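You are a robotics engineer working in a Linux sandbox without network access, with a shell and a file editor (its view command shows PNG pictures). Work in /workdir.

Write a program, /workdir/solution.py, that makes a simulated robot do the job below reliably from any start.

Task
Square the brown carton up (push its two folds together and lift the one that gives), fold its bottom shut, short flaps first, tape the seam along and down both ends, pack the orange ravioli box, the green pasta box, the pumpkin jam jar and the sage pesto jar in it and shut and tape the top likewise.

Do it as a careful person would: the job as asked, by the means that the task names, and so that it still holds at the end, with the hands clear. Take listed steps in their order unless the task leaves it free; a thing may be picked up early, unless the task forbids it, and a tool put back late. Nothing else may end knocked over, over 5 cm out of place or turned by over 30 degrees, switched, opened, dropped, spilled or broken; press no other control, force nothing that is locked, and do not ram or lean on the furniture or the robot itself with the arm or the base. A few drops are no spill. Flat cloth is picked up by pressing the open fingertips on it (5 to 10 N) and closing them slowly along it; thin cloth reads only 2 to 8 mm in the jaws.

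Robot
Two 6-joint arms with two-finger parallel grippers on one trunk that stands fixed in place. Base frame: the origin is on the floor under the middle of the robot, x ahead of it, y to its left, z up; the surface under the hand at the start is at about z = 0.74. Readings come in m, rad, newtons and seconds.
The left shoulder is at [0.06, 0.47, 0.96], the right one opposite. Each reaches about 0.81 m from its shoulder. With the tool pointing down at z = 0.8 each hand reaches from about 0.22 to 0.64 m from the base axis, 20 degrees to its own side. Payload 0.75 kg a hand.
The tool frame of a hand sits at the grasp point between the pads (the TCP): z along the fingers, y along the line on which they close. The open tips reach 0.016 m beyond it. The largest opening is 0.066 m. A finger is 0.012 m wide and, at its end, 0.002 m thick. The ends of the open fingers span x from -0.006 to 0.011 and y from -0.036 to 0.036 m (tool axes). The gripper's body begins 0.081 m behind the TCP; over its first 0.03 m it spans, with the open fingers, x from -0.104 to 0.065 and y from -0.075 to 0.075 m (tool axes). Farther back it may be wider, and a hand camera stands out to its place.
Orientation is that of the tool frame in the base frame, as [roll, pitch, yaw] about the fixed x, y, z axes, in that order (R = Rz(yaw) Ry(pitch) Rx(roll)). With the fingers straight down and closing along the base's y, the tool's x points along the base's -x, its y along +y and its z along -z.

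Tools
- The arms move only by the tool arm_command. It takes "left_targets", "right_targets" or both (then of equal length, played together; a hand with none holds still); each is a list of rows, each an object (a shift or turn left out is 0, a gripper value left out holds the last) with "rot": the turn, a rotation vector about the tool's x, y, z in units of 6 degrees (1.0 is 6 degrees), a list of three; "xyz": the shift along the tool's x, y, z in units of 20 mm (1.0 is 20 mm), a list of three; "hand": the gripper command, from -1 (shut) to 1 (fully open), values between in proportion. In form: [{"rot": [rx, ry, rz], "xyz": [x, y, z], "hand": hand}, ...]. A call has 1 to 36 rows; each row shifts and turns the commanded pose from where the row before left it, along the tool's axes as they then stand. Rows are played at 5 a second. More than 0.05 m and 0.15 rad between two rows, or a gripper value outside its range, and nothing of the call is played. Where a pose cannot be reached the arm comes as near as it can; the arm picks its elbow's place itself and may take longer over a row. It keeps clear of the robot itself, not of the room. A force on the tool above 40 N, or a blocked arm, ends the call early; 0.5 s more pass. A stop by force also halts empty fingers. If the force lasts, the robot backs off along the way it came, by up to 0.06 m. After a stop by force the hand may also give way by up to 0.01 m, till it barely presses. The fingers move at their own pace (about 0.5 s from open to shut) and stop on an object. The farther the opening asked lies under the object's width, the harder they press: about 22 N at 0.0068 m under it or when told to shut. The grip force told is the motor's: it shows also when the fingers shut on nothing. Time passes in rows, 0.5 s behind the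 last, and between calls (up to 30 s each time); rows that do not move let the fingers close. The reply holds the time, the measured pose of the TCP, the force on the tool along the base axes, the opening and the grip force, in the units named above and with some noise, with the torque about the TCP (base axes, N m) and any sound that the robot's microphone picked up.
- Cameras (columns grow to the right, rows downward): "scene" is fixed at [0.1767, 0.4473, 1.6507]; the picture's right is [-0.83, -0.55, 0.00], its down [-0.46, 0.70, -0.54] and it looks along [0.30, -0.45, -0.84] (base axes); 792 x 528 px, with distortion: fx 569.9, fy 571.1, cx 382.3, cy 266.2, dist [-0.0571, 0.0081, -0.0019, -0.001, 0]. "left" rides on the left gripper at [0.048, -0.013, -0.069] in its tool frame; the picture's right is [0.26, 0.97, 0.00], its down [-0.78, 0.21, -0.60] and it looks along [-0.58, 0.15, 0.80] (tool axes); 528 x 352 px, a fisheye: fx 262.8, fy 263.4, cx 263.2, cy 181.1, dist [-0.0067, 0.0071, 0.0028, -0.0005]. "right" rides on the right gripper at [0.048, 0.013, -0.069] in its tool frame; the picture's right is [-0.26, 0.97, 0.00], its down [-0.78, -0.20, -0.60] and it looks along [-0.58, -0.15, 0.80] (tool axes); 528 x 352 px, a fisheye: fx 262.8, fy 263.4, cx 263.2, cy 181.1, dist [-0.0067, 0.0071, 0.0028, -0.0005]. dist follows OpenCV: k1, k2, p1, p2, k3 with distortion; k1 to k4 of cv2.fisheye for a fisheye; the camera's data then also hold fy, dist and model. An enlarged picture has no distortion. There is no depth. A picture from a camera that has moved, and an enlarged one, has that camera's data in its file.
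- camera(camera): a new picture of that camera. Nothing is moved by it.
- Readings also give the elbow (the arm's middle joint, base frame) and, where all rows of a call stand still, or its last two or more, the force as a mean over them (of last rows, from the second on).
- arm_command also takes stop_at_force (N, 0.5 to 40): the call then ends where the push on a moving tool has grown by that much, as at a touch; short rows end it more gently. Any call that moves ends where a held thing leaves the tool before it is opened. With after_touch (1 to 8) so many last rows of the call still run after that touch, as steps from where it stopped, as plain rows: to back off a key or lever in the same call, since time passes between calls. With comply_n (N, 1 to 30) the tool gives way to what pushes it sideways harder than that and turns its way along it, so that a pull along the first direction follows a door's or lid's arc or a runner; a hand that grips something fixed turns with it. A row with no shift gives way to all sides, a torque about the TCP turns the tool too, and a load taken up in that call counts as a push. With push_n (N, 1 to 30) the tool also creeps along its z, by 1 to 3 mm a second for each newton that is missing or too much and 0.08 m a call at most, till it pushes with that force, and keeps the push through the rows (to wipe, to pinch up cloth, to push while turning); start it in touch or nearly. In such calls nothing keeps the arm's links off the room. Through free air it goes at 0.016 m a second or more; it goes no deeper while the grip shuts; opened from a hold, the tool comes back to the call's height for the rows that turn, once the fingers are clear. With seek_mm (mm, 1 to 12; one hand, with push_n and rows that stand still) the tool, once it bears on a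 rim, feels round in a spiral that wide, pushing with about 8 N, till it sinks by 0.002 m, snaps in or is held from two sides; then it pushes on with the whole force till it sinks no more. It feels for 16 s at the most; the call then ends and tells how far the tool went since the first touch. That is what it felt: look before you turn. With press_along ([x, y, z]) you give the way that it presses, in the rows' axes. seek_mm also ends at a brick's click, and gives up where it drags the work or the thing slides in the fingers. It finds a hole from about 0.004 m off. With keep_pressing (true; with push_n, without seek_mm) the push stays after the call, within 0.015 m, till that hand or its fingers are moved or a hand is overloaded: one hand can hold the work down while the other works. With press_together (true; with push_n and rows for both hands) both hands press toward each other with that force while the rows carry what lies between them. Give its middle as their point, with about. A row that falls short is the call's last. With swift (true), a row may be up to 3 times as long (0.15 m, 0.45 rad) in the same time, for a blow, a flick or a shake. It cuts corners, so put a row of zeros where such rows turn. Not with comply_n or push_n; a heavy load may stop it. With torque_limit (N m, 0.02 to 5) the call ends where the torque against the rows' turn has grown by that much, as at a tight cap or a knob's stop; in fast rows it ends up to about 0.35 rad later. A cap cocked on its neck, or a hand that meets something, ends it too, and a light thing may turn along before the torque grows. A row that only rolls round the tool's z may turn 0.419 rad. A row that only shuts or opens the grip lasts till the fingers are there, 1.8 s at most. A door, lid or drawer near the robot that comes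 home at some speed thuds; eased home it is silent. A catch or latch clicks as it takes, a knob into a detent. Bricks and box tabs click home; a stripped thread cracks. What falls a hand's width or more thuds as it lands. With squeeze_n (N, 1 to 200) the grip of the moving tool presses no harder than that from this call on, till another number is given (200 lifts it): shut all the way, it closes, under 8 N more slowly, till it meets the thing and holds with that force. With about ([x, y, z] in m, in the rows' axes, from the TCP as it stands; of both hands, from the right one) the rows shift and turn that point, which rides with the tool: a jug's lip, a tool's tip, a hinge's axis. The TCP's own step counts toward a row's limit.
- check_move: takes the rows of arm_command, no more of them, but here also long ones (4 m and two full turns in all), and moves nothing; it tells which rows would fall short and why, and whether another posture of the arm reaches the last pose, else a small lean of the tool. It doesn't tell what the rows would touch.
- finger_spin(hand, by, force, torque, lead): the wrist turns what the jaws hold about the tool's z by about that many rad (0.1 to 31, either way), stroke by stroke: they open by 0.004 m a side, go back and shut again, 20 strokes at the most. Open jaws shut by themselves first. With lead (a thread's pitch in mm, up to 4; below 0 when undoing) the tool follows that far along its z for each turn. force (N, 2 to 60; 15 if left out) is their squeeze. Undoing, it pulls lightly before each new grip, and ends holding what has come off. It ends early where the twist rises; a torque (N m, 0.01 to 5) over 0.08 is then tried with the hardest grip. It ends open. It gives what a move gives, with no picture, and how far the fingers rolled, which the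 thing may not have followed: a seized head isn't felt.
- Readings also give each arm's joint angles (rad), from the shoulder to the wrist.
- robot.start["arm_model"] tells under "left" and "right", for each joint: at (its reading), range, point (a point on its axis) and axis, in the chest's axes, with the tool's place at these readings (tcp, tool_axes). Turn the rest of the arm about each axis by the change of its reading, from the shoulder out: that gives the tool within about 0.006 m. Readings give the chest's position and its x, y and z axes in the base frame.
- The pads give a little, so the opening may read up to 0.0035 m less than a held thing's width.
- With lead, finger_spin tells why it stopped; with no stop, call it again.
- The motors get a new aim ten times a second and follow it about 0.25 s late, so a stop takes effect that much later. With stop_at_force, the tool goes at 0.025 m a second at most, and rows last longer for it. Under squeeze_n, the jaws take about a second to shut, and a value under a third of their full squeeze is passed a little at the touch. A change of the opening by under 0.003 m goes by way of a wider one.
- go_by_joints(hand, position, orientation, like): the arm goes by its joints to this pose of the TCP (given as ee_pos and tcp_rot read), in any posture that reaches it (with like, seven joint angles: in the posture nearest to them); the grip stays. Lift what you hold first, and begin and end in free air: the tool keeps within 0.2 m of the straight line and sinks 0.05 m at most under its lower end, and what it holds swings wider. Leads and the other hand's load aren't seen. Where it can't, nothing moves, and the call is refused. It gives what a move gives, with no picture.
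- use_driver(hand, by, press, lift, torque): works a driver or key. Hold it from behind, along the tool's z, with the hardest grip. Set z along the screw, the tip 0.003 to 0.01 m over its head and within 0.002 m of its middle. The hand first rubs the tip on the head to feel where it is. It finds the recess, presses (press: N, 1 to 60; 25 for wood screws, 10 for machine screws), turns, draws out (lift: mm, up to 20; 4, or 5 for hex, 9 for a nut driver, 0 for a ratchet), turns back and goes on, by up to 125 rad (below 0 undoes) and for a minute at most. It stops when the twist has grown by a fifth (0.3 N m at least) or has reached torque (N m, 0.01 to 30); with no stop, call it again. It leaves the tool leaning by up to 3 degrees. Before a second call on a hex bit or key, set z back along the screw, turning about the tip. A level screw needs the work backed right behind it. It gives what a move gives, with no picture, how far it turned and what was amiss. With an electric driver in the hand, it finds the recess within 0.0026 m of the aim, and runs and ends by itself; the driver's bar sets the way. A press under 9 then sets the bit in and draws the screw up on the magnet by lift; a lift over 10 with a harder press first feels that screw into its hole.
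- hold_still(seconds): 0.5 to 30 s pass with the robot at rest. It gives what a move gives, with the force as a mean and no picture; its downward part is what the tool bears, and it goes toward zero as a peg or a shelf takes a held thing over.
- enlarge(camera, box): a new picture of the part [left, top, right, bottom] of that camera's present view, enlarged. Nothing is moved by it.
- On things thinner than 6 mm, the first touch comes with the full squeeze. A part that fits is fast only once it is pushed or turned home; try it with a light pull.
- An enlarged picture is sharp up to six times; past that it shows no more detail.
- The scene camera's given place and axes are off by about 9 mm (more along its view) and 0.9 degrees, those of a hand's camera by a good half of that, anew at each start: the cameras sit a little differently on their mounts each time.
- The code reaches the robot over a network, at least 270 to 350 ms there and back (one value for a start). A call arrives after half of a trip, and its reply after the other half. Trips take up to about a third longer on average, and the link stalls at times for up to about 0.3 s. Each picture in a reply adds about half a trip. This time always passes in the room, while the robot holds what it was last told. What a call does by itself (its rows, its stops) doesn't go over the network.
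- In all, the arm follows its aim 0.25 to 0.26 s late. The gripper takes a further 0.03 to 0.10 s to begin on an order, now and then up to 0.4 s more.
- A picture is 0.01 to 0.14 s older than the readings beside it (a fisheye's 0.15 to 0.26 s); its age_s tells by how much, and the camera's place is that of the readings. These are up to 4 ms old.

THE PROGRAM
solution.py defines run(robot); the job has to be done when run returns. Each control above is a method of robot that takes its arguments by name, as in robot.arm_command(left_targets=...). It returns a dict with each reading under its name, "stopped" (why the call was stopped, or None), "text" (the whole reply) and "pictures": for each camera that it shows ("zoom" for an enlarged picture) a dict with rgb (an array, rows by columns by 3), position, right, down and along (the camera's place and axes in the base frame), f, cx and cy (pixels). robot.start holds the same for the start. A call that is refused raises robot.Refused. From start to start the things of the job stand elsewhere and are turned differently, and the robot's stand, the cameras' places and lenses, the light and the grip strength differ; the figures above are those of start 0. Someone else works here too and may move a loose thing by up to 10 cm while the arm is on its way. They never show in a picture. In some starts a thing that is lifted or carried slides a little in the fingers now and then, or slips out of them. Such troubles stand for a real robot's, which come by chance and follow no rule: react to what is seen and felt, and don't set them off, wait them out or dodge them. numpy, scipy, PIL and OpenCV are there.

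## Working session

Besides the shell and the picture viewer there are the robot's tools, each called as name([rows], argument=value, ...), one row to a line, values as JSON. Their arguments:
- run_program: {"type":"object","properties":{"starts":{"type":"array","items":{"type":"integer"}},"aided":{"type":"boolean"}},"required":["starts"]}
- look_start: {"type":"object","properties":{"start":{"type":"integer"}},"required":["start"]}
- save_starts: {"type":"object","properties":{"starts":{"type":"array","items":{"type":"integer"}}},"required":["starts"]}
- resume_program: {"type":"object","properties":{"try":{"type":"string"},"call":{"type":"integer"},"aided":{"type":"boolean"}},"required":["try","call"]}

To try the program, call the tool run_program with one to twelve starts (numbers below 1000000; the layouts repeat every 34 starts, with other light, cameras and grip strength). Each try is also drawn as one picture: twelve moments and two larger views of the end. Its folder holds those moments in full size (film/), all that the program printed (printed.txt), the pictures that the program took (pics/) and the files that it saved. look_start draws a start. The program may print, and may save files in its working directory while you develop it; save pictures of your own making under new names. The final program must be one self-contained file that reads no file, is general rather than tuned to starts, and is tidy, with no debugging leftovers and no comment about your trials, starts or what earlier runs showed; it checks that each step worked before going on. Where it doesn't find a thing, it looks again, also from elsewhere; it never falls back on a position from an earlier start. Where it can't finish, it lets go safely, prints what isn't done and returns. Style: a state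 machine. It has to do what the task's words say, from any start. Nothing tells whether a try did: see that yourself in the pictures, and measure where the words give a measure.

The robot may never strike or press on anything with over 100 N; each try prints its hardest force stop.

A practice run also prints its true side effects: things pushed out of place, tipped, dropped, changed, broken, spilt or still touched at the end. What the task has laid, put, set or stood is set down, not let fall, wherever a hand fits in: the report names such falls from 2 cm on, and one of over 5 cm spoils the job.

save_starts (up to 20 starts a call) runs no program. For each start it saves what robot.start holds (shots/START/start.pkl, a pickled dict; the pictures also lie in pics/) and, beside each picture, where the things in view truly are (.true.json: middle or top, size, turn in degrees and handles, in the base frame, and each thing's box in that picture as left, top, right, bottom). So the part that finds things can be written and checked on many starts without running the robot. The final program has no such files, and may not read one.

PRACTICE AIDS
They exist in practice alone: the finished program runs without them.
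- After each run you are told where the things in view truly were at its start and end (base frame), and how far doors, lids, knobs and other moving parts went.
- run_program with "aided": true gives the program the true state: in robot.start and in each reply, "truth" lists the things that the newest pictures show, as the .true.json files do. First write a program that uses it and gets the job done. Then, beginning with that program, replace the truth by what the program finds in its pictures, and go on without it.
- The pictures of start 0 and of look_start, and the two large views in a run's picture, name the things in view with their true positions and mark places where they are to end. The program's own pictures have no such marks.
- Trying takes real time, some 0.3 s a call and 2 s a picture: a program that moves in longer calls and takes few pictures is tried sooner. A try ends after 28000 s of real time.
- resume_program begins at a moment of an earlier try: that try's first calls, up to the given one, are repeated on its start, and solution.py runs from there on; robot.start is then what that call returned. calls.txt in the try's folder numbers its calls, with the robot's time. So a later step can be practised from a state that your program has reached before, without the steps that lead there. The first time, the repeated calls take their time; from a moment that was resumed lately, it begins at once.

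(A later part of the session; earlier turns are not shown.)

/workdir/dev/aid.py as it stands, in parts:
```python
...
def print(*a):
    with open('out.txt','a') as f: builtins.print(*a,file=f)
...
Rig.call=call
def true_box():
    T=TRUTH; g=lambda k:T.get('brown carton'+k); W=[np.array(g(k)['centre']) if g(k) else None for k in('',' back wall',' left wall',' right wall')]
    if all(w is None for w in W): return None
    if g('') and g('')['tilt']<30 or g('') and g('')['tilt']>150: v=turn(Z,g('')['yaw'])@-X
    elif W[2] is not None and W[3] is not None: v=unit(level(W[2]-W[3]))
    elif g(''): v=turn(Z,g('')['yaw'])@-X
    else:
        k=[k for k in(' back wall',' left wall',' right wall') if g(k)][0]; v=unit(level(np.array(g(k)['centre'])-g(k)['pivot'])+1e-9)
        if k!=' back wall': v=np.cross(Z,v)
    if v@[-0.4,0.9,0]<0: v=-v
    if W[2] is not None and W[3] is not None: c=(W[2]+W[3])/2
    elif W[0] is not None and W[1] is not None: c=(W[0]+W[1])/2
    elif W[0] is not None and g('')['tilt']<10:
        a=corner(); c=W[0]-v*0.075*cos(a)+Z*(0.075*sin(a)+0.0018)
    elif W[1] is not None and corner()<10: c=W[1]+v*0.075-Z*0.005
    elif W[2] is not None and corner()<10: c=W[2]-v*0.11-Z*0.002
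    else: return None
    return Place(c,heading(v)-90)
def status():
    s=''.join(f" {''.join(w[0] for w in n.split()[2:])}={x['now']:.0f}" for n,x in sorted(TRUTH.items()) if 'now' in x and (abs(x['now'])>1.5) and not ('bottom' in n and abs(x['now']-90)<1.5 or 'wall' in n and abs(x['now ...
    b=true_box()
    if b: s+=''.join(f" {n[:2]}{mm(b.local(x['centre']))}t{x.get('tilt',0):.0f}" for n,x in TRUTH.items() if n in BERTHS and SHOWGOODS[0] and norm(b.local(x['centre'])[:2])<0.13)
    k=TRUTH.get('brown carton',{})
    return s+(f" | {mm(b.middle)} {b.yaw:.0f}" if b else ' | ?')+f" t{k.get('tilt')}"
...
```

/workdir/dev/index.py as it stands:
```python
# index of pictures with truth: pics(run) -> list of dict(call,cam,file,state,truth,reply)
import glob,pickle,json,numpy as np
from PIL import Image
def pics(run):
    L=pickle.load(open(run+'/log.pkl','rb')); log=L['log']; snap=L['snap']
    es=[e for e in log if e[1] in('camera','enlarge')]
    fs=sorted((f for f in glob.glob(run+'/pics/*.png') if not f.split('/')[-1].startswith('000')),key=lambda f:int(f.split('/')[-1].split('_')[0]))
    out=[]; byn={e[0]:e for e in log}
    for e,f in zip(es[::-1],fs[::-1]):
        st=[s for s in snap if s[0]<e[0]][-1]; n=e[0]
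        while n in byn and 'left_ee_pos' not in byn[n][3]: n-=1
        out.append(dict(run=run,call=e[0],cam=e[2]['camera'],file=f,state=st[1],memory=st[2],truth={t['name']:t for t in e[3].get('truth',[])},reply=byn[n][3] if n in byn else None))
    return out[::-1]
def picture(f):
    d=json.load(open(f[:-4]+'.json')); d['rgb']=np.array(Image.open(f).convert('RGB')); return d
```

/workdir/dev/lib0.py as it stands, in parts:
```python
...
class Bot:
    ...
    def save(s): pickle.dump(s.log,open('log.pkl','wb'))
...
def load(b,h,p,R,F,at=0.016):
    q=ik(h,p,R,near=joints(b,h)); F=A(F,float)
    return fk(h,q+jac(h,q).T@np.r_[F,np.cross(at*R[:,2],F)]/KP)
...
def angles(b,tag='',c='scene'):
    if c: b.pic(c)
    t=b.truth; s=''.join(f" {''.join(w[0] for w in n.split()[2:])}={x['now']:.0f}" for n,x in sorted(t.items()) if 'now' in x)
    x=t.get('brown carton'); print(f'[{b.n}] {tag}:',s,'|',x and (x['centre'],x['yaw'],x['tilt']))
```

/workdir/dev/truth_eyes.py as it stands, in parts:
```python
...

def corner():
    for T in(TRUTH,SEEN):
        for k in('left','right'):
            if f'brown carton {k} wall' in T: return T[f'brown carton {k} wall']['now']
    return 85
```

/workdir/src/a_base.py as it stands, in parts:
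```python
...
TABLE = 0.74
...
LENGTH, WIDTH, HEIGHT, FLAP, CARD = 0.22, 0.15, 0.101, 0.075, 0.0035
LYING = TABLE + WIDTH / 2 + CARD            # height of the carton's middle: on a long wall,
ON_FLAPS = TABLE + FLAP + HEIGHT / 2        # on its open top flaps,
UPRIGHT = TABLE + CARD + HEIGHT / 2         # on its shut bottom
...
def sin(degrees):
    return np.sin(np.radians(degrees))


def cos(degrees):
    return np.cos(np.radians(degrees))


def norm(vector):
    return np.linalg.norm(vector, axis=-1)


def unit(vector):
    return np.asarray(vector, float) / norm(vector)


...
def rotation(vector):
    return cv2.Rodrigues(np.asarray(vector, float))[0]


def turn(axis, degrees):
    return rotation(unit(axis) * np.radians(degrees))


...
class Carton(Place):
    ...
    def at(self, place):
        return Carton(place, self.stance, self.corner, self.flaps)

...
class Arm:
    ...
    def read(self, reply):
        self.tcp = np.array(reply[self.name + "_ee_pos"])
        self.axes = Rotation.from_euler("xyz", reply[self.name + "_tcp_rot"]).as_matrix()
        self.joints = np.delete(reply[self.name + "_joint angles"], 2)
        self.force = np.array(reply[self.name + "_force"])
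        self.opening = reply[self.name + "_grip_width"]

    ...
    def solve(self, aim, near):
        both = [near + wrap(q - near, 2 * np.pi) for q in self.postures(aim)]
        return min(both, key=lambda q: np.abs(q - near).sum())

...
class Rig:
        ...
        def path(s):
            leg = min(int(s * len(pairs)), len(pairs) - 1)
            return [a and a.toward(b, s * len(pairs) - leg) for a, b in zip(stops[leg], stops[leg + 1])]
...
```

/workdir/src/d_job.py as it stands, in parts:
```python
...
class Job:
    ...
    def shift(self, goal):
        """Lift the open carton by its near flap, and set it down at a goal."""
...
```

```bash
cd /workdir && ls -d runs/05[3-9]* runs/060* | tr '\n' ' '; echo; cat dev/lib.py; sed -n 1,60p dev/lib0.py; python3 - <<'E'
exec(open('dev/index.py').read())
P=pics(glob.glob('runs/055_start11*')[0])
print(len(P))
print(' '.join(f"{p['call']}{p['cam'][0]}:{p['state']}" for p in P if p['cam']!='scene'))
d=json.load(open(P[0]['file'][:-4]+'.json')); print(d)
for n,t in P[2]['truth'].items(): print(t)
E
```

```text
runs/053_start0 runs/053_start14 runs/053_start19 runs/053_start23 runs/053_start24 runs/053_start27 runs/053_start5 runs/053_start9 runs/054_start0 runs/054_start14 runs/054_start19 runs/054_start23 runs/054_start24 runs/054_start27 runs/054_start5 runs/054_start9 runs/055_start0 runs/055_start11 runs/055_start14 runs/055_start19 runs/055_start23 runs/055_start24 runs/055_start27 runs/055_start3 runs/055_start5 runs/055_start9 runs/056_start0 runs/056_start1 runs/056_start14 runs/056_start19 runs/056_start23 runs/056_start24 runs/056_start27 runs/056_start3 runs/056_start5 runs/056_start9 runs/057_start1 runs/057_start14 runs/058_start0 runs/058_start1 runs/058_start14 runs/058_start23 runs/058_start27 runs/058_start3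 runs/058_start5 runs/058_start9 runs/059_start0 runs/059_start1 runs/059_start14 runs/059_start23 runs/059_start27 runs/059_start3 runs/059_start5 runs/059_start9 runs/060_start0 runs/060_start1 runs/060_start14 runs/060_start23 runs/060_start27 runs/060_start3 runs/060_start5 runs/060_start9 
# the program's own definitions, for offline studies
import numpy as np,sys,glob,pickle,json,os
np.set_printoptions(precision=3,suppress=True,linewidth=200)
for _f in ['a_base','b_look','b_eyes','c_moves','d_job']:
    if os.path.exists(f'/workdir/src/{_f}.py'): exec(compile(open(f'/workdir/src/{_f}.py').read(),f'/workdir/src/{_f}.py','exec'))
def mm(p): return (np.array(p)*1000).round().astype(int)
import time, pickle, json
import numpy as np, cv2
from scipy.spatial.transform import Rotation as Rot
np.set_printoptions(precision=4, suppress=True, linewidth=160)
A=np.array
X,Y,Z=np.eye(3)
def unit(v): v=A(v,float); return v/np.linalg.norm(v)
def rot(axis,deg): return Rot.from_rotvec(unit(axis)*np.radians(deg)).as_matrix()
def rvec(R): return Rot.from_matrix(R).as_rotvec()
def rmat(v): return Rot.from_rotvec(v).as_matrix()
def tool(z,x):
    z=unit(z); x=unit(A(x,float)-z*(z@A(x,float))); return np.c_[x,np.cross(z,x),z]
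def down(yaw=0): return rot(Z,yaw)@np.diag([-1.,1,-1])
SIDES=('left','right')
class Bot:
    def __init__(s,robot):
        s.r=robot; s.last=robot.start; s.cmd={}; s.grip={}; s.n=0; s.log=[]; s.seen={}
        for h in SIDES: s.sync(h); s.grip[h]=None
        try:
            st=RESUME
            for h in SIDES: s.cmd[h]=(A(st[h][0]),rmat(st[h][1]))
            s.n=st['n']
        except NameError: pass
    def pose(s,h): return A(s.last[h+'_ee_pos']),Rot.from_euler('xyz',s.last[h+'_tcp_rot']).as_matrix()
    def sync(s,h): s.cmd[h]=s.pose(h)
    def call(s,name,**k):
        r=getattr(s.r,name)(**k); s.n+=1
        if 'left_ee_pos' in r: s.last=r
        if 'truth' in r: s.truth={t['name']:t for t in r['truth']}; s.seen.update(s.truth)
        s.log.append((s.n,name,k,{a:b for a,b in r.items() if a not in('pictures',)},{h:s.cmd[h] for h in SIDES}))
        return r
    def save(s): pickle.dump(s.log,open('log.pkl','wb'))
    def play(s,paths,**k):
        n=max(len(p) for p in paths.values()); r=None
        for i in range(0,n,36):
            kw=dict(k)
            for h,path in paths.items():
                path=list(path)+[path[-1]]*(n-len(path)); rows=[]
                p,R=s.cmd[h]
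                for q,Q,g in path[i:i+36]:
                    row={'xyz':(R.T@(q-p)/0.02).tolist(),'rot':(rvec(R.T@Q)/np.radians(6)).tolist()}
                    if g is not None: row['hand']=float(g)
                    rows.append(row); p,R=q,Q
                kw[h+'_targets']=rows; s.cmd[h]=(p,R)
            r=s.call('arm_command',**kw)
            if 'out of reach' in r['text']:
                print('  REACH',s.n,[l[:150] for l in r['text'].split('\n') if 'out of reach' in l])
                for h in paths: s.sync(h)
                break
            snd=[l for l in r['text'].split('\n') if not l.startswith(('left','right','chest','clock','stopped','stops so far'))]
            if snd: print('  NOTE',s.n,snd)
            if r['stopped']:
                print('  STOP',s.n,r['stopped'][:110])
                for h in paths: s.sync(h)
                break
        return r
    def line(s,h,*way,step=0.03,turn=0.12,g=None,n=None):
        p,R=s.cmd[h]; out=[]
        for q,Q in way:
            q=p if q is None else A(q,float); Q=R if Q is None else Q
237
3l:survey 4r:survey 7l:survey 8r:survey 21l:draw_near 22r:draw_near 27l:square_up 28r:square_up 57l:square_up 58r:square_up 77l:true_up 78r:true_up 93l:true_up 94r:true_up 97l:line_up 98r:line_up 110l:line_up 111r:line_up 126l:fold_long_flaps 127r:fold_long_flaps 155l:fold_long_flaps 156r:fold_long_flaps 181r:hold_flaps 184r:fetch_gun 187r:fetch_gun 193r:fetch_gun 195r:tape_start 199l:tape_start 200r:tape_start 202l:tape_start 229l:tape_start 260l:tape_start 298l:tape_end 365r:return_gun 368l:return_gun 369r:return_gun 372l:turn_over 373r:turn_over 388l:turn_over 389r:turn_over 411l:spread_flaps 412r:spread_flaps 427l:next_good 428r:next_good 431l:next_good 437l:bring_near 440l:bring_near 453l:next_good 454r:next_good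 457l:next_good 463r:pack 467r:pack 476r:pack 484l:next_good 485r:next_good 488l:next_good 492l:bring_near 496l:bring_near 512l:next_good 513r:next_good 516l:next_good 521r:pack 523r:pack 532r:pack 540l:next_good 541r:next_good 544l:next_good 548l:bring_near 550l:bring_near 566l:next_good 567r:next_good 570l:next_good 574r:pack 576r:pack 585r:pack 593l:next_good 594r:next_good 597l:next_good 601l:bring_near 603l:bring_near 616l:next_good 617r:next_good 620l:next_good 624r:pack 626r:pack 634r:pack 642l:next_good 643r:next_good 658l:next_good 659r:next_good 674l:fold_long_flaps 675r:fold_long_flaps 702l:fold_long_flaps 703r:fold_long_flaps 731r:hold_flaps 734r:fetch_gun 737r:fetch_gun 741r:fetch_gun 743r:tape_start 747l:tape_start 748r:tape_start 750l:tape_start 778l:tape_start 806l:tape_start 844l:tape_end 898r:return_gun 901l:return_gun 902r:return_gun
{'position': [0.2154, 0.0759, 1.1395], 'right': [0.7561, 0.6502, -0.0741], 'down': [0.4086, -0.3806, 0.8296], 'along': [0.5113, -0.6575, -0.5535], 'f': 262.8, 'cx': 263.2, 'cy': 181.1, 'fy': 263.4, 'dist': [-0.0067, 0.0071, 0.0028, -0.0005], 'model': 'fisheye', 'age_s': 0.226}
{'name': 'brown carton', 'centre': [0.425, -0.16, 0.742], 'size': [0.22, 0.101, 0.004], 'yaw': -90.0, 'tilt': 0, 'foot_top_z': [0.74, 0.743]}
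{'name': 'orange ravioli box', 'centre': [0.43, 0.151, 0.768], 'size': [0.11, 0.052, 0.04], 'yaw': 95.0, 'tilt': 0, 'foot_top_z': [0.748, 0.788]}
{'name': 'brown carton inside', 'top': [0.38, -0.16, 0.818], 'size': [0.208, 0.138], 'yaw': -90.0}
{'name': 'green pasta box', 'centre': [0.525, 0.159, 0.768], 'size': [0.11, 0.052, 0.04], 'yaw': 95.0, 'tilt': 0, 'foot_top_z': [0.748, 0.788]}
{'name': 'pumpkin jam jar', 'centre': [0.634, 0.121, 0.772], 'size': [0.05, 0.05, 0.048], 'yaw': 95.0, 'tilt': 0, 'foot_top_z': [0.748, 0.796]}
{'name': 'sage pesto jar', 'centre': [0.625, 0.216, 0.772], 'size': [0.05, 0.05, 0.048], 'yaw': 95.0, 'tilt': 0, 'foot_top_z': [0.748, 0.796]}
{'name': 'brown carton left bottom flap', 'centre': [0.34, -0.125, 0.748], 'handles': [[0.31, -0.149, 0.749]], 'moves': 'turns', 'axis': [0.0, -1.0, 0.03], 'pivot': [0.378, -0.125, 0.748], 'now': 0.0, 'shut_open': [90.0, 0.0]}
{'name': 'brown carton front bottom flap', 'centre': [0.336, -0.16, 0.742], 'handles': [[0.306, -0.124, 0.742]], 'moves': 'turns', 'axis': [0.0, 1.0, 0.0], 'pivot': [0.374, -0.16, 0.742], 'now': 0.0, 'shut_open': [90.0, 0.0]}
{'name': 'brown carton back bottom flap', 'centre': [0.336, -0.31, 0.751], 'handles': [[0.307, -0.345, 0.751]], 'moves': 'turns', 'axis': [0.0, -1.0, 0.0], 'pivot': [0.374, -0.31, 0.751], 'now': 0.0, 'shut_open': [90.0, 0.0]}
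{'name': 'brown carton left wall', 'centre': [0.425, -0.125, 0.748], 'moves': 'turns', 'axis': [-1.0, 0.0, 0.0], 'pivot': [0.425, -0.2, 0.749], 'now': 2.0, 'shut_open': [90.0, 0.0]}
{'name': 'brown carton right bottom flap', 'centre': [0.34, -0.345, 0.744], 'handles': [[0.31, -0.321, 0.744]], 'moves': 'turns', 'axis': [0.0, 1.0, -0.03], 'pivot': [0.378, -0.345, 0.744], 'now': -0.0, 'shut_open': [90.0, 0.0]}
{'name': 'brown carton back wall', 'centre': [0.425, -0.31, 0.751], 'moves': 'turns', 'axis': [-1.0, 0.0, 0.0], 'pivot': [0.425, -0.42, 0.749], 'now': 178.0, 'shut_open': [90.0, 0.0]}
```

```bash
cd /workdir && cat dev/pics.py; python3 - <<'E'
exec(open('dev/index.py').read())
P=pics('runs/060_start0')
print(' '.join(f"{p['call']}{p['cam'][0]}:{p['state']}" for p in P if p['cam']!='scene'))
E
python3 dev/pics.py 060_start0 3 528 - 3 4 5 7 8 
```

```text
# pics.py RUN cols width crop(l,t,r,b or -) calls... : pictures of those calls -> tmp/a.png
import sys,glob,pickle
from PIL import Image,ImageDraw
run=sorted(glob.glob(f'/workdir/runs/{sys.argv[1]}*'))[-1]; cols=int(sys.argv[2]); w=int(sys.argv[3]); crop=None if sys.argv[4]=='-' else tuple(map(int,sys.argv[4].split(',')))
calls=[e[0] for e in pickle.load(open(run+'/log.pkl','rb'))['log'] if e[1] in('camera','enlarge')]
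fs=sorted(f for f in glob.glob(run+'/pics/*.png') if not f.split('/')[-1].startswith('000')); M=dict(zip(calls[::-1],fs[::-1]))
ims=[]
for a in sys.argv[5:]:
    for n in ([k for k in calls if int(a.split("-")[0])<=k<=int(a.split("-")[1])] if "-" in a else [min(calls,key=lambda k:abs(k-int(a)))]):
        im=Image.open(M[n]).convert('RGB')
        if crop and 'scene' in M[n]: im=im.crop(crop)
        im=im.resize((w,int(w*im.height/im.width)),Image.LANCZOS); ImageDraw.Draw(im).text((2,2),str(n),fill=(0,255,0),font_size=16); ims.append(im)
h=max(i.height for i in ims); W=Image.new('RGB',(cols*w,h*((len(ims)+cols-1)//cols)))
for j,im in enumerate(ims): W.paste(im,((j%cols)*w,(j//cols)*h))
W.save('/workdir/tmp/a.png')
3l:survey 4r:survey 7l:survey 8r:survey 19l:draw_near 20r:draw_near 26l:square_up 27r:square_up 61l:square_up 62r:square_up 81l:line_up 82r:line_up 92l:line_up 93r:line_up 107l:line_up 108r:line_up 125l:fold_short_flap 126r:fold_short_flap 141l:fold_short_flap 142r:fold_short_flap 174r:fold_far_flap 203r:hold_flaps 206r:fetch_gun 209r:fetch_gun 216r:fetch_gun 223l:tape_start 261l:tape_start 284l:tape_start 306l:tape_start 421r:return_gun 424l:return_gun 425r:return_gun 440l:turn_over 441r:turn_over 463l:spread_flap 464r:spread_flap 481l:spread_flap 482r:spread_flap
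```

```bash
cd /workdir && python3 dev/pics.py 060_start0 4 480 - 3 4 7 8 19 20 26 27 61 62 81 82 125 126 174 203 206 209 223 261 424 425 463 464 && cp tmp/a.png tmp/b.png
```

```text
(no output)
```

View /workdir/tmp/b.png

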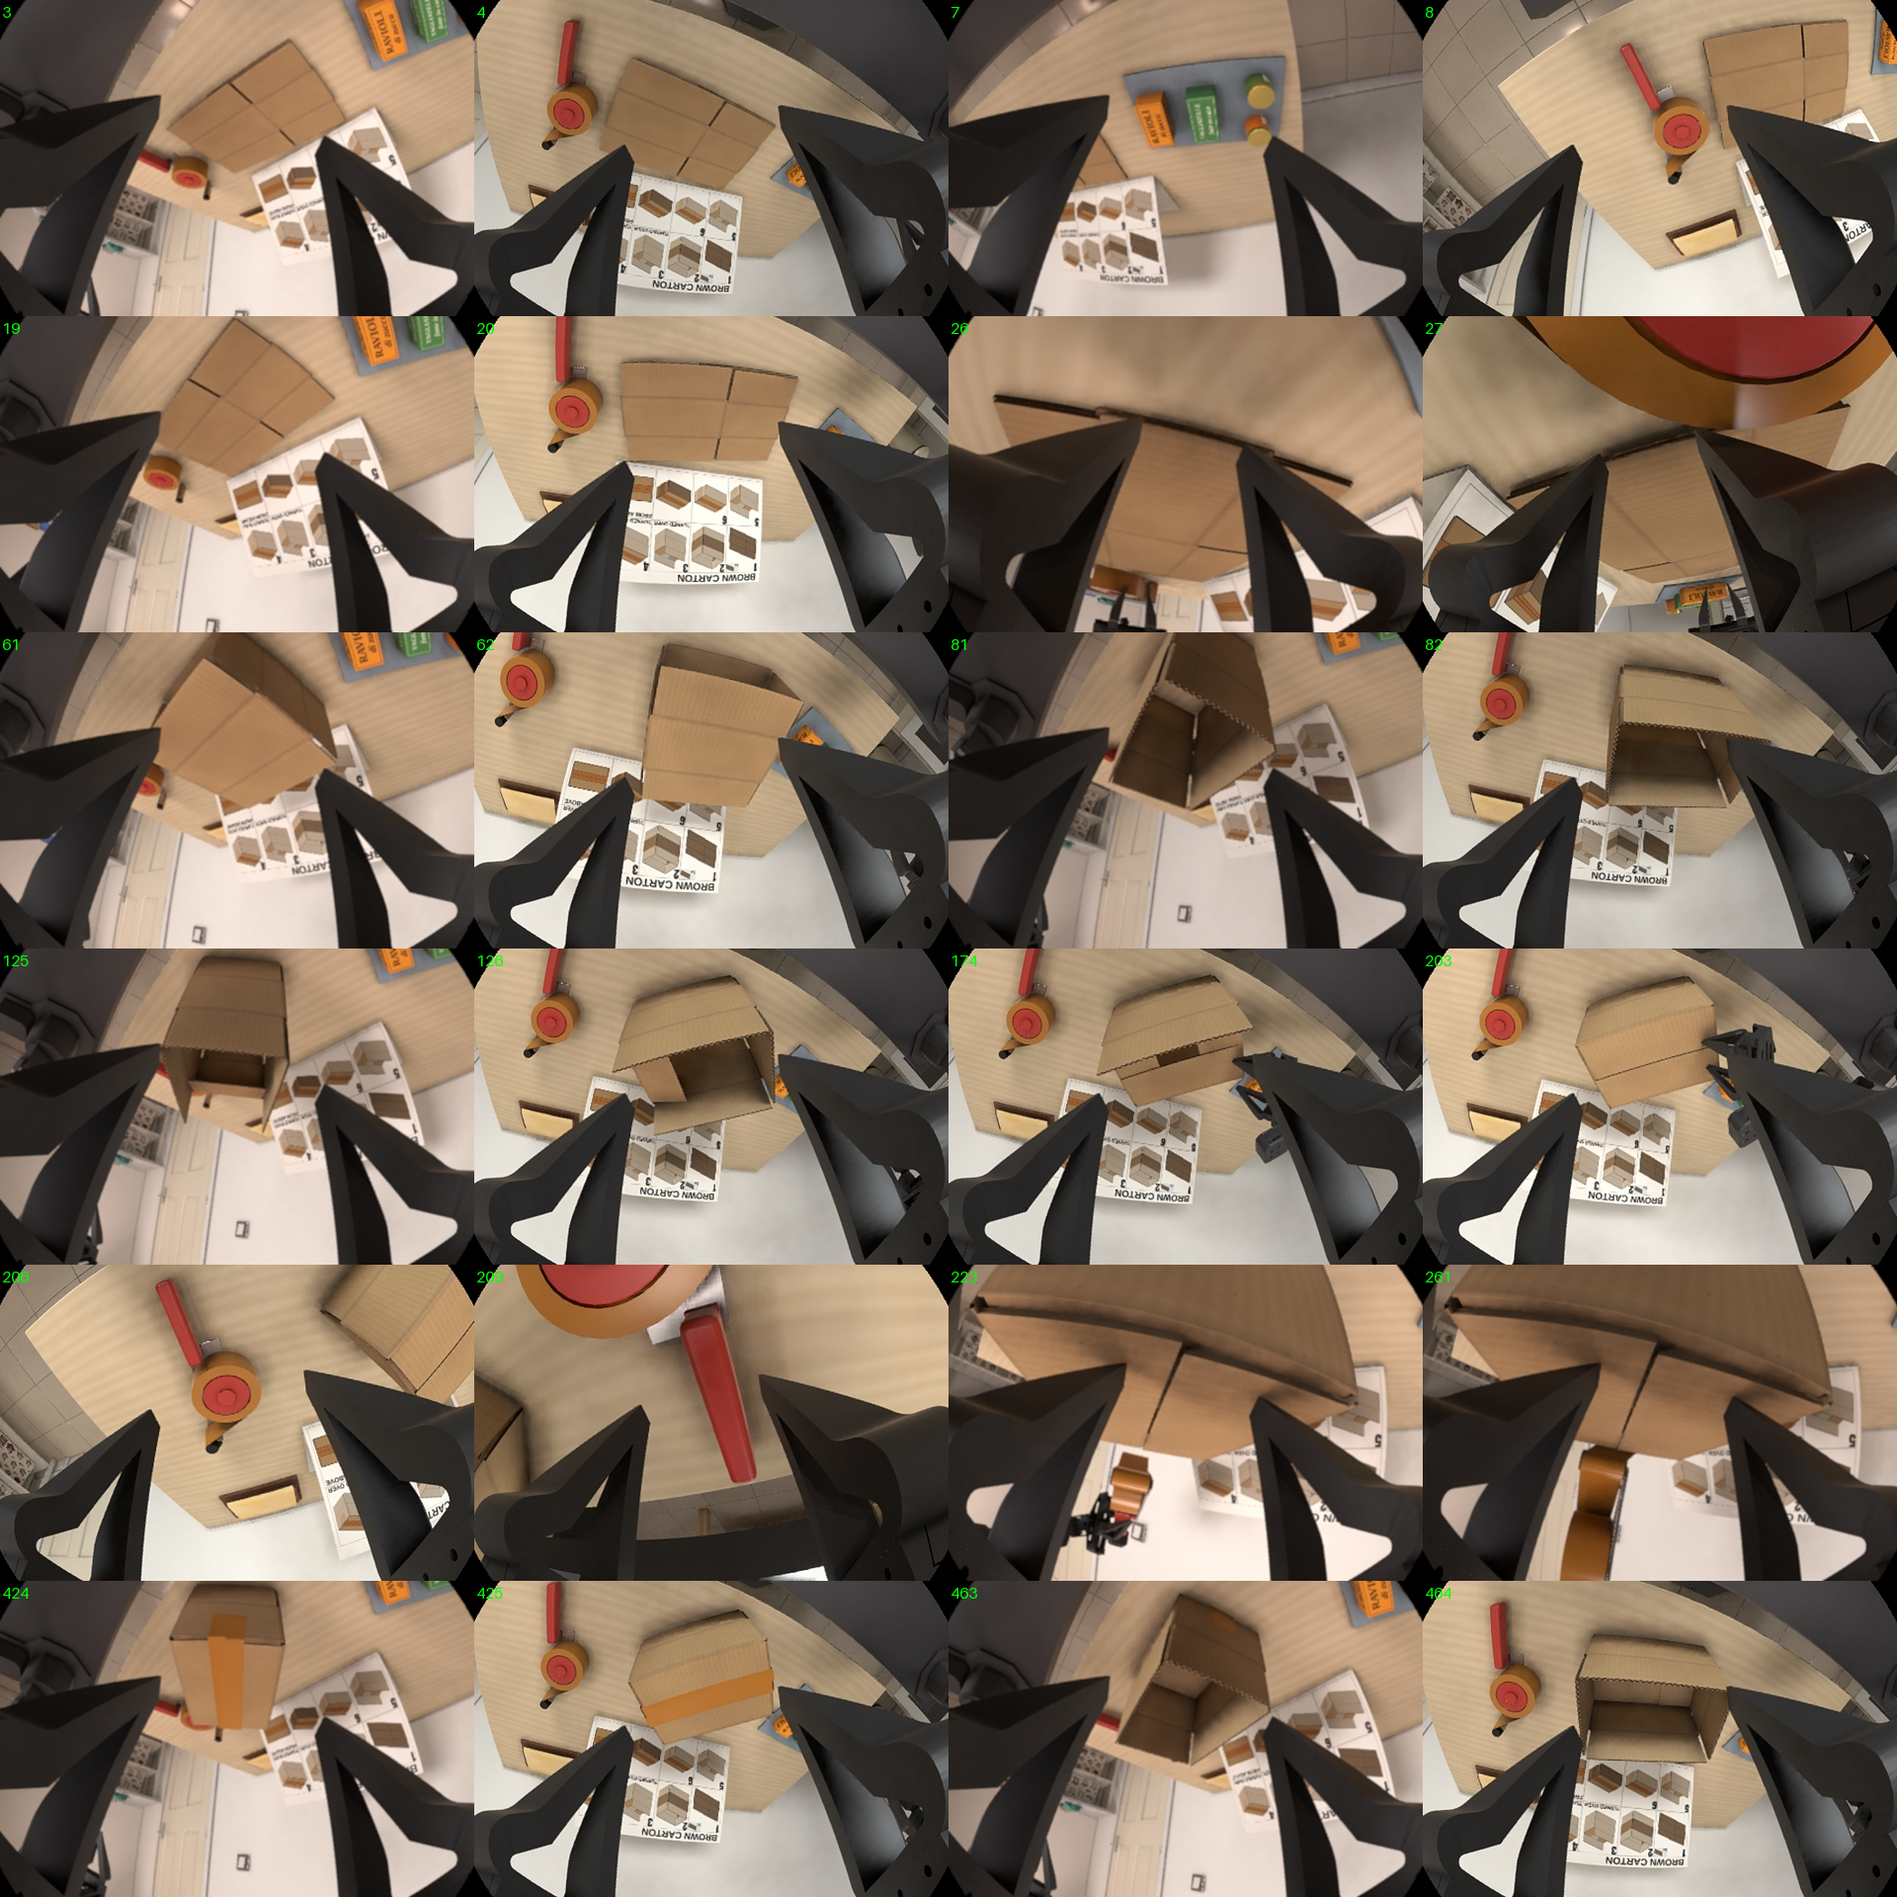

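```bash
cd /workdir && cat > tmp/looks.py <<'E'
exec(open('dev/index.py').read())
def looks(run):
    P=pics(run); out=[]
    for i,p in enumerate(P):
        if p['cam']=='right' and i+1<len(P) and P[i+1]['cam']=='scene' and P[i+1]['call']==p['call']+1:
            g=[p,P[i+1]]
            if i and P[i-1]['cam']=='left' and P[i-1]['call']==p['call']-1: g=[P[i-1]]+g
            out.append(g)
    return out
E
python3 - <<'E'
import os; os.chdir('/workdir')
exec(open('tmp/looks.py').read())
ims=[]
for r in ['060_start1','060_start14','060_start27','060_start5']:
    L=looks('runs/'+r); print(r,[(g[0]['call'],g[0]['state'],len(g)) for g in L])
    for st in ['survey','line_up','fold_short_flap','fold_far_flap','spread_flap']:
        g=[g for g in L if g[0]['state']==st][-1]; ims.append(Image.open(g[-1]['file']).convert('RGB').resize((396,264)))
W=Image.new('RGB',(396*5,264*4))
for j,im in enumerate(ims): W.paste(im,((j%5)*396,(j//5)*264))
W.save('tmp/a.png')
E
```

```text
060_start1 [(3, 'survey', 3), (7, 'survey', 3), (48, 'square_up', 3), (66, 'line_up', 3), (77, 'line_up', 3), (91, 'line_up', 3), (106, 'line_up', 3), (119, 'line_up', 3), (137, 'fold_short_flap', 3), (153, 'fold_short_flap', 3), (189, 'fold_far_flap', 2), (219, 'hold_flaps', 2), (231, 'fetch_gun', 2), (408, 'return_gun', 3), (422, 'turn_over', 3), (445, 'spread_flap', 3), (461, 'spread_flap', 3)]
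060_start14 [(3, 'survey', 3), (7, 'survey', 3), (48, 'square_up', 3), (69, 'line_up', 3), (80, 'line_up', 3), (91, 'line_up', 3), (106, 'line_up', 3), (124, 'fold_short_flap', 3), (142, 'fold_short_flap', 3), (176, 'fold_far_flap', 2), (206, 'hold_flaps', 2), (218, 'fetch_gun', 2), (401, 'return_gun', 3), (416, 'turn_over', 3), (439, 'spread_flap', 3), (455, 'spread_flap', 3)]
060_start27 [(3, 'survey', 3), (7, 'survey', 3), (51, 'square_up', 3), (71, 'line_up', 3), (82, 'line_up', 3), (96, 'line_up', 3), (112, 'fold_short_flap', 3), (128, 'fold_short_flap', 3), (164, 'fold_far_flap', 2), (193, 'hold_flaps', 2), (206, 'fetch_gun', 2), (400, 'return_gun', 3), (416, 'turn_over', 3), (439, 'spread_flap', 3), (455, 'spread_flap', 3)]
060_start5 [(3, 'survey', 3), (7, 'survey', 3), (19, 'draw_near', 3), (64, 'square_up', 3), (82, 'line_up', 3), (93, 'line_up', 3), (107, 'line_up', 3), (123, 'fold_short_flap', 3), (140, 'fold_short_flap', 3), (174, 'fold_far_flap', 2), (202, 'hold_flaps', 2), (215, 'fetch_gun', 2), (415, 'return_gun', 3), (431, 'turn_over', 3), (454, 'spread_flap', 3), (472, 'spread_flap', 3)]
```

View /workdir/tmp/a.png

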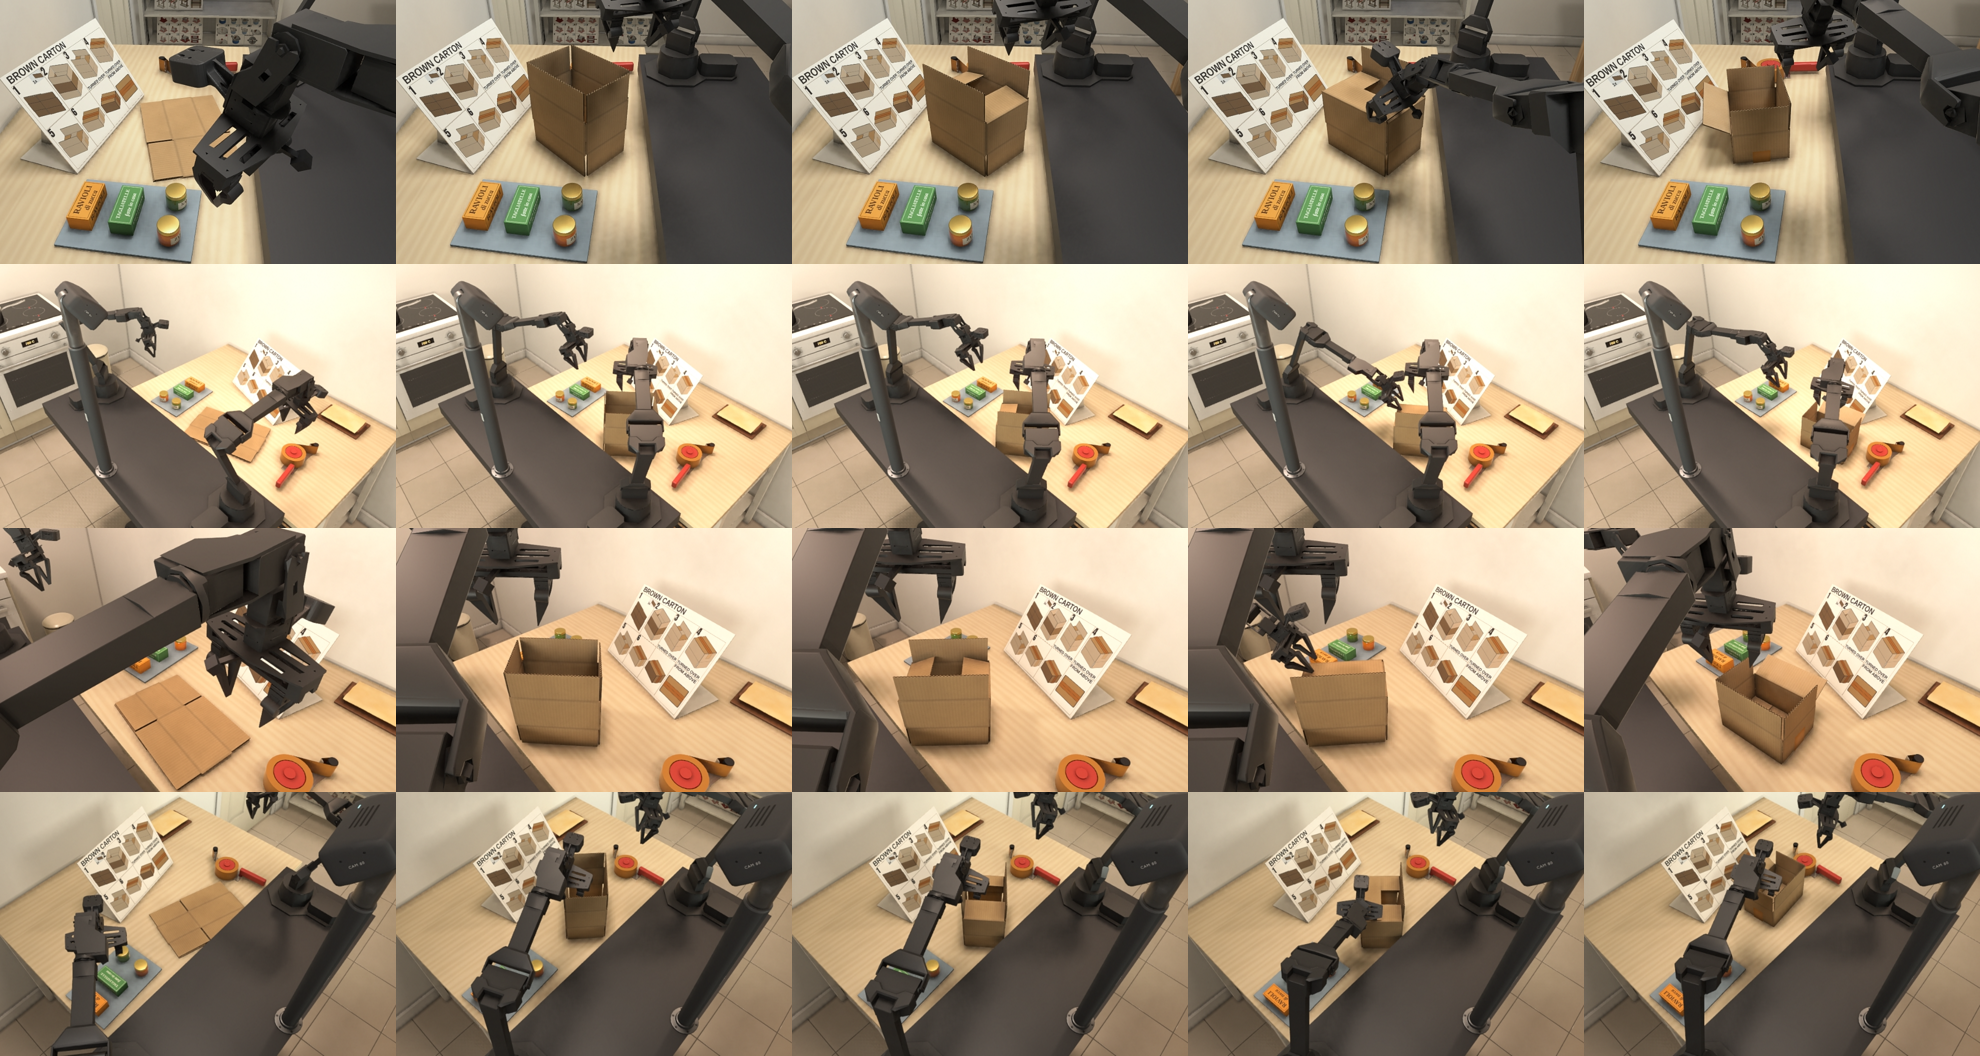

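```bash
mkdir -p /workdir/tmp/v && cd /workdir && cat > tmp/v/core.py <<'E'
class View:
    """A hand camera's picture. The camera's pose is read from the motors, and put right by a turn and a shift."""

    def __init__(self, picture):
        self.lens = np.array([picture["f"], picture["fy"]]), np.array([picture["cx"], picture["cy"]]), picture["dist"]
        self.read_position = np.array(picture["position"])
        self.read_axes = np.column_stack([picture[name] for name in ("right", "down", "along")])
        self.error = np.zeros(6)
        logs = np.log(cv2.GaussianBlur(picture["rgb"].astype(np.float32), (0, 0), 0.8) + 6)
        self.light = logs.mean(axis=2)
        self.warm, self.green = logs[..., 0] - logs[..., 2], logs[..., 1] - (logs[..., 0] + logs[..., 2]) / 2
        dark = (self.light < np.log(95)) & (self.warm < 0.36) & (self.green < 0.1)
        dark = cv2.morphologyEx(dark.astype(np.uint8), cv2.MORPH_OPEN, np.ones((5, 5)))
        self.free = cv2.dilate(dark, np.ones((7, 7))) == 0
        slopes = sum((cv2.Sobel(layer, -1, 1, 0) + 1j * cv2.Sobel(layer, -1, 0, 1)) ** 2 / 64
                     for layer in (self.light, 1.5 * self.warm, 2 * self.green))
        self.edges = self.free * slopes / (np.abs(slopes) + 0.03 ** 2)

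    @property
    def position(self):
        return self.read_position + self.error[3:]

    def project(self, points, change=0.0):
        error = self.error + change
        local = (points - self.read_position - error[3:]) @ (rotation(error[:3]) @ self.read_axes)
        focal, centre, dist = self.lens
        radius = norm(local[..., :2]) + 1e-9
        angle = np.arctan2(radius, local[..., 2])
        return centre + focal * local[..., :2] * (angle * np.polyval([*dist[::-1], 1], angle ** 2) / radius)[..., None]

    def rays(self, pixels):
        focal, centre, dist = self.lens
        flat = (pixels - centre) / focal
        angle = radius = norm(flat) + 1e-9
        for _ in range(3):
            angle = radius / np.polyval([*dist[::-1], 1], angle ** 2)
        local = np.concatenate([flat * (np.sin(angle) / radius)[..., None], np.cos(angle)[..., None]], axis=-1)
        return local @ (rotation(self.error[:3]) @ self.read_axes).T

    def on_plane(self, pixels, z):
        rays = self.rays(pixels)
        return self.position + rays * ((z - self.position[2]) / rays[..., 2])[..., None]

    def sample(self, layer, pixels):
        x, y = np.moveaxis(np.rint(pixels).astype(int), -1, 0)
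        inside = (x >= 0) & (x < layer.shape[1]) & (y >= 0) & (y < layer.shape[0])
        return layer[y * inside, x * inside] * inside

    def cover(self, faces, shrink=1):
        """The pixels that the faces cover."""
        mask = np.zeros(np.array(self.free.shape) // shrink, np.uint8)
        for rim in self.project(rims(faces, np.arange(4) / 4).reshape(len(faces), -1, 3)):
            cv2.fillPoly(mask, [np.rint(((rim + 0.5) / shrink - 0.5) * 8).astype(np.int32)], 1, shift=3)
        return mask

    def trace(self, faces):
        """Which points of the faces' rims are in sight; their pixels, their normals and the rim's length at each."""
        points = rims(faces).reshape(-1, 3)
        sides = faces[:, [1, 3]] - faces[:, :1]
        frames = np.linalg.inv(np.stack([sides[:, 0], sides[:, 1], np.cross(sides[:, 0], sides[:, 1])], axis=-1))
        eye = np.einsum("fij,fj->fi", frames, self.position - faces[:, 0])
        rays = np.einsum("fij,pj->pfi", frames, points - self.position)
        share = -eye[:, 2] / (rays[..., 2] + 1e-12)
        across = np.abs(eye[:, :2] + share[..., None] * rays[..., :2] - 0.5).max(axis=-1)
        seen = ~((share > 0) & (share < 0.985) & (across < 0.51)).any(axis=1)
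        pixels = self.project(points[seen])
        steps = (self.project(rims(faces, STATIONS + 0.1 / len(STATIONS)).reshape(-1, 3)[seen]) - pixels) * 10
        lengths = norm(steps) + 1e-9
        return seen, pixels, steps[:, ::-1] * [1, -1] / lengths[:, None], lengths

    def support(self, pixels, normals):
        """How well the picture's edges lie across the normals at the pixels, from -1 to 1."""
        return (self.sample(self.edges, pixels) * (normals @ [1, -1j]) ** 2).real


STATIONS = (np.arange(10) + 0.5) / 10


def rims(faces, stations=STATIONS):
    """Points along the sides of four-cornered faces."""
    return faces[:, :, None] + (np.roll(faces, -1, axis=1) - faces)[:, :, None] * stations[:, None]


DIM = dict(L=0.2235, W=0.1535, H=0.101, FL=0.075, FS=0.075, DS=0.0035, GL=0.003, GS=0.005, Z=0.0)


def carton_faces(values, stance):
    """The walls and flaps of a carton; the values are its x, y, yaw, corner and four flap angles."""
    x, y, yaw, corner, *flaps = values
    d = DIM
    across, along = np.array([sin(corner), -cos(corner), 0]) * d['W'] / 2, Y * d['L'] / 2
    faces = []
    for middle, half, angle, short in zip((-across, across, along, -along), (along, along, across, across), flaps, (0, 0, 1, 1)):
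        inward = unit(np.cross(half, Z))
        inward *= -np.sign(inward @ middle)
        rise = Z * (d['H'] / 2 - d['DS'] * short)
        faces.append([middle - half - rise, middle + half - rise, middle + half + rise, middle - half + rise])
        half = half * (1 - (d['GS'] if short else d['GL']) / norm(half))
        for end, bent in ((1, angle), (-1, 90 * (stance == UPRIGHT))):
            hinge, flap = middle + end * rise, (d['FS'] if short else d['FL']) * (end * Z * cos(bent) + inward * sin(bent))
            faces.append([hinge - half, hinge + half, hinge + half + flap, hinge - half + flap])
    lying = stance == LYING
    height = TABLE + CARD + WIDTH / 2 * sin(corner) if lying else stance + d['Z']
    return np.array(faces) @ (turn(Z, yaw) @ turn(Y, -90 * lying)).T + [x, y, height]


def align(shape, values, spread, views, blurs):
    """Draw the edges of shape(values), and the cameras with them, onto the edges in the pictures."""
    guess, values, count = np.array(values), np.array(values), len(values)
    prior = block_diag(np.diag(1 / np.square(spread)), *[view.trust for view in views])
    for blur in blurs:
        faces = shape(values)
        points = rims(faces).reshape(-1, 3)
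        moved = np.array([rims(shape(values + step)).reshape(-1, 3) for step in np.diag(spread) * 1e-3])
        normal = prior.copy()
        pull = prior @ np.concatenate([guess - values, *[view.bias - view.error for view in views]])
        for k, view in enumerate(views):
            seen, pixels, normals, lengths = view.trace(faces)
            offsets = np.arange(-2.5, 2.51, 0.25) * blur
            probes = pixels[:, None] + offsets[:, None] * normals[:, None]
            votes = np.maximum(view.support(probes, normals[:, None]), 0) ** 3 * np.exp(-0.5 * (offsets / blur) ** 2)
            total = votes.sum(axis=1) + 1e-9
            miss, weight = votes @ offsets / total, total / (total + 1) * np.minimum(lengths, 10) / 30 / blur ** 2
            slopes = np.zeros((len(prior), len(pixels), 2))
            slopes[:count] = (view.project(moved[:, seen]) - pixels) / (1e-3 * np.array(spread))[:, None, None]
            slopes[count + 6 * k:][:6] = [(view.project(points[seen], step) - pixels) / 1e-5 for step in 1e-5 * np.eye(6)]
            slopes = (slopes * normals).sum(axis=-1)
            normal += slopes * weight @ slopes.T
            pull += slopes * weight @ miss
        step = np.linalg.solve(normal, pull)
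        values = values + step[:count]
        for view, change in zip(views, step[count:].reshape(-1, 6)):
            view.error = view.error + change
    return values


def find_shift(view, faces, colour, reach):
    """How well the faces fit at best when they are shifted in the picture, and that shift."""
    _, pixels, normals, lengths = view.trace(faces)
    cover = view.cover(faces, 3)
    marks = np.zeros(cover.shape, complex)
    x, y = np.rint((pixels + 0.5) / 3 - 0.5).astype(int).T
    inside = (x >= 0) & (x < cover.shape[1]) & (y >= 0) & (y < cover.shape[0])
    np.add.at(marks, (y[inside], x[inside]), (lengths * (normals @ [1, 1j]) ** 2)[inside])
    left, top, width, height = cv2.boundingRect(cover)
    if not width:
        return 0.0, np.zeros(2)
    pattern = np.dstack([marks.real, marks.imag, cover])[top:top + height, left:left + width].astype(np.float32)
    fits = cv2.matchTemplate(colour[top:top + height + 2 * reach, left:left + width + 2 * reach], pattern, cv2.TM_CCORR)
    _, best, _, where = cv2.minMaxLoc(fits)
    return best, 3.0 * (np.array(where) - reach)


def coarse_layers(view, tint, reach):
    layers = np.dstack([view.edges.real, view.edges.imag, 0.7 * tint]).astype(np.float32)
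    small = cv2.resize(cv2.GaussianBlur(layers, (0, 0), 2), tuple(np.array(tint.shape[::-1]) // 3), interpolation=cv2.INTER_AREA)
    return np.pad(small, ((reach, reach), (reach, reach), (0, 0)))


def card_tint(view, faces):
    """1 where the picture has the carton's colour, -1 where it has not, 0 where that cannot be told."""
    grid = view.project(np.array([[x, y, TABLE] for x in np.arange(0.3, 0.66, 0.01) for y in np.arange(-0.6, 0.3, 0.01)]))
    bare = view.free & (cv2.dilate(view.cover(faces), np.ones((15, 15))) == 0) & (view.warm > 0.2) & (view.warm < 0.8)
    view.table = np.median(view.sample(view.warm, grid)[view.sample(bare, grid)])
    more = view.warm - view.table
    return view.free * (np.clip((more - 0.11) / 0.05, -1, 1) - np.clip((more - 0.7) / 0.1, 0, 1))


def aim_view(view, point, pixel):
    """Turn a view so that a point shows at a pixel."""
    spin = np.cross(view.rays(pixel), unit(point - view.position))
    view.error = np.concatenate([Rotation.from_matrix(rotation(spin) @ rotation(view.error[:3])).as_rotvec(), view.error[3:]])
E
cat > tmp/v/data.py <<'E'
# builds tmp/v/looks.pkl: carton looks with truth
import os; os.chdir('/workdir')
exec(open('dev/lib.py').read()); exec(open('tmp/looks.py').read())
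src=open('dev/aid.py').read(); exec(src[src.index('def true_box'):src.index('def status')])
src=open('dev/truth_eyes.py').read(); exec(src[src.index('def corner'):])
out=[]
for run in sorted(glob.glob('runs/05[3-9]_*')+glob.glob('runs/06*')):
    if not os.path.exists(run+'/log.pkl'): continue
    SEEN={}
    for g in looks(run):
        TRUTH={}
        for p in g: TRUTH.update(p['truth'])
        SEEN.update(TRUTH); b=true_box()
        if b is None or g[0]['state'] in('fetch_gun','tape_start'): continue
        k=TRUTH.get('brown carton'); z=b.middle[2]; c=corner()
        if k is None: continue
        stance=LYING if k['tilt']<15 else ON_FLAPS if abs(z-ON_FLAPS)<0.01 else UPRIGHT if abs(z-UPRIGHT)<0.01 else None
        if stance is None: continue
        fl=np.full(4,np.nan) if stance!=LYING else np.zeros(4)
        for n,x in TRUTH.items():
            if 'flap' in n and stance!=LYING and x['pivot'][2]>stance:
                l=b.local(np.array(x['pivot'])); fl[(0 if l[0]<0 else 1) if 'front' in n or 'back' in n else (2 if l[1]>0 else 3)]=x['now']
        out.append(dict(run=run[5:],start=int(run.split('start')[1]),call=g[0]['call'],state=g[0]['state'],files={p['cam']:p['file'] for p in g},reply={k:v for k,v in g[0]['reply'].items() if k not in('truth','text')},stance=stance,values=np.array([*b.middle[:2],b.yaw,c,*fl]),z=z,truth=TRUTH))
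pickle.dump(out,open('tmp/v/looks.pkl','wb')); print(len(out))
import collections; print(collections.Counter((o['state'],round(o['stance'],2),int(np.isnan(o['values']).any())) for o in out)); print(collections.Counter(o['start'] for o in out))
E
python3 tmp/v/data.py
```

```text
639
Counter({('line_up', 0.87, 0): 157, ('survey', 0.82, 0): 103, ('square_up', 0.82, 0): 58, ('next_good', 0.79, 0): 49, ('fold_short_flap', 0.87, 0): 48, ('true_up', 0.87, 0): 33, ('draw_near', 0.82, 0): 32, ('turn_over', 0.87, 0): 27, ('fold_long_flaps', 0.87, 0): 24, ('spread_flap', 0.79, 0): 24, ('hold_flaps', 0.87, 0): 23, ('return_gun', 0.87, 0): 20, ('fold_far_flap', 0.87, 0): 17, ('spread_flaps', 0.79, 0): 8, ('stand_up', 0.82, 0): 7, ('fold_long_flaps', 0.79, 0): 4, ('return_gun', 0.79, 0): 2, ('hold_flaps', 0.79, 0): 2, ('tuck_flaps', 0.79, 0): 1})
Counter({5: 87, 0: 86, 23: 69, 14: 68, 27: 65, 1: 61, 9: 58, 24: 55, 3: 48, 11: 29, 19: 13})
```

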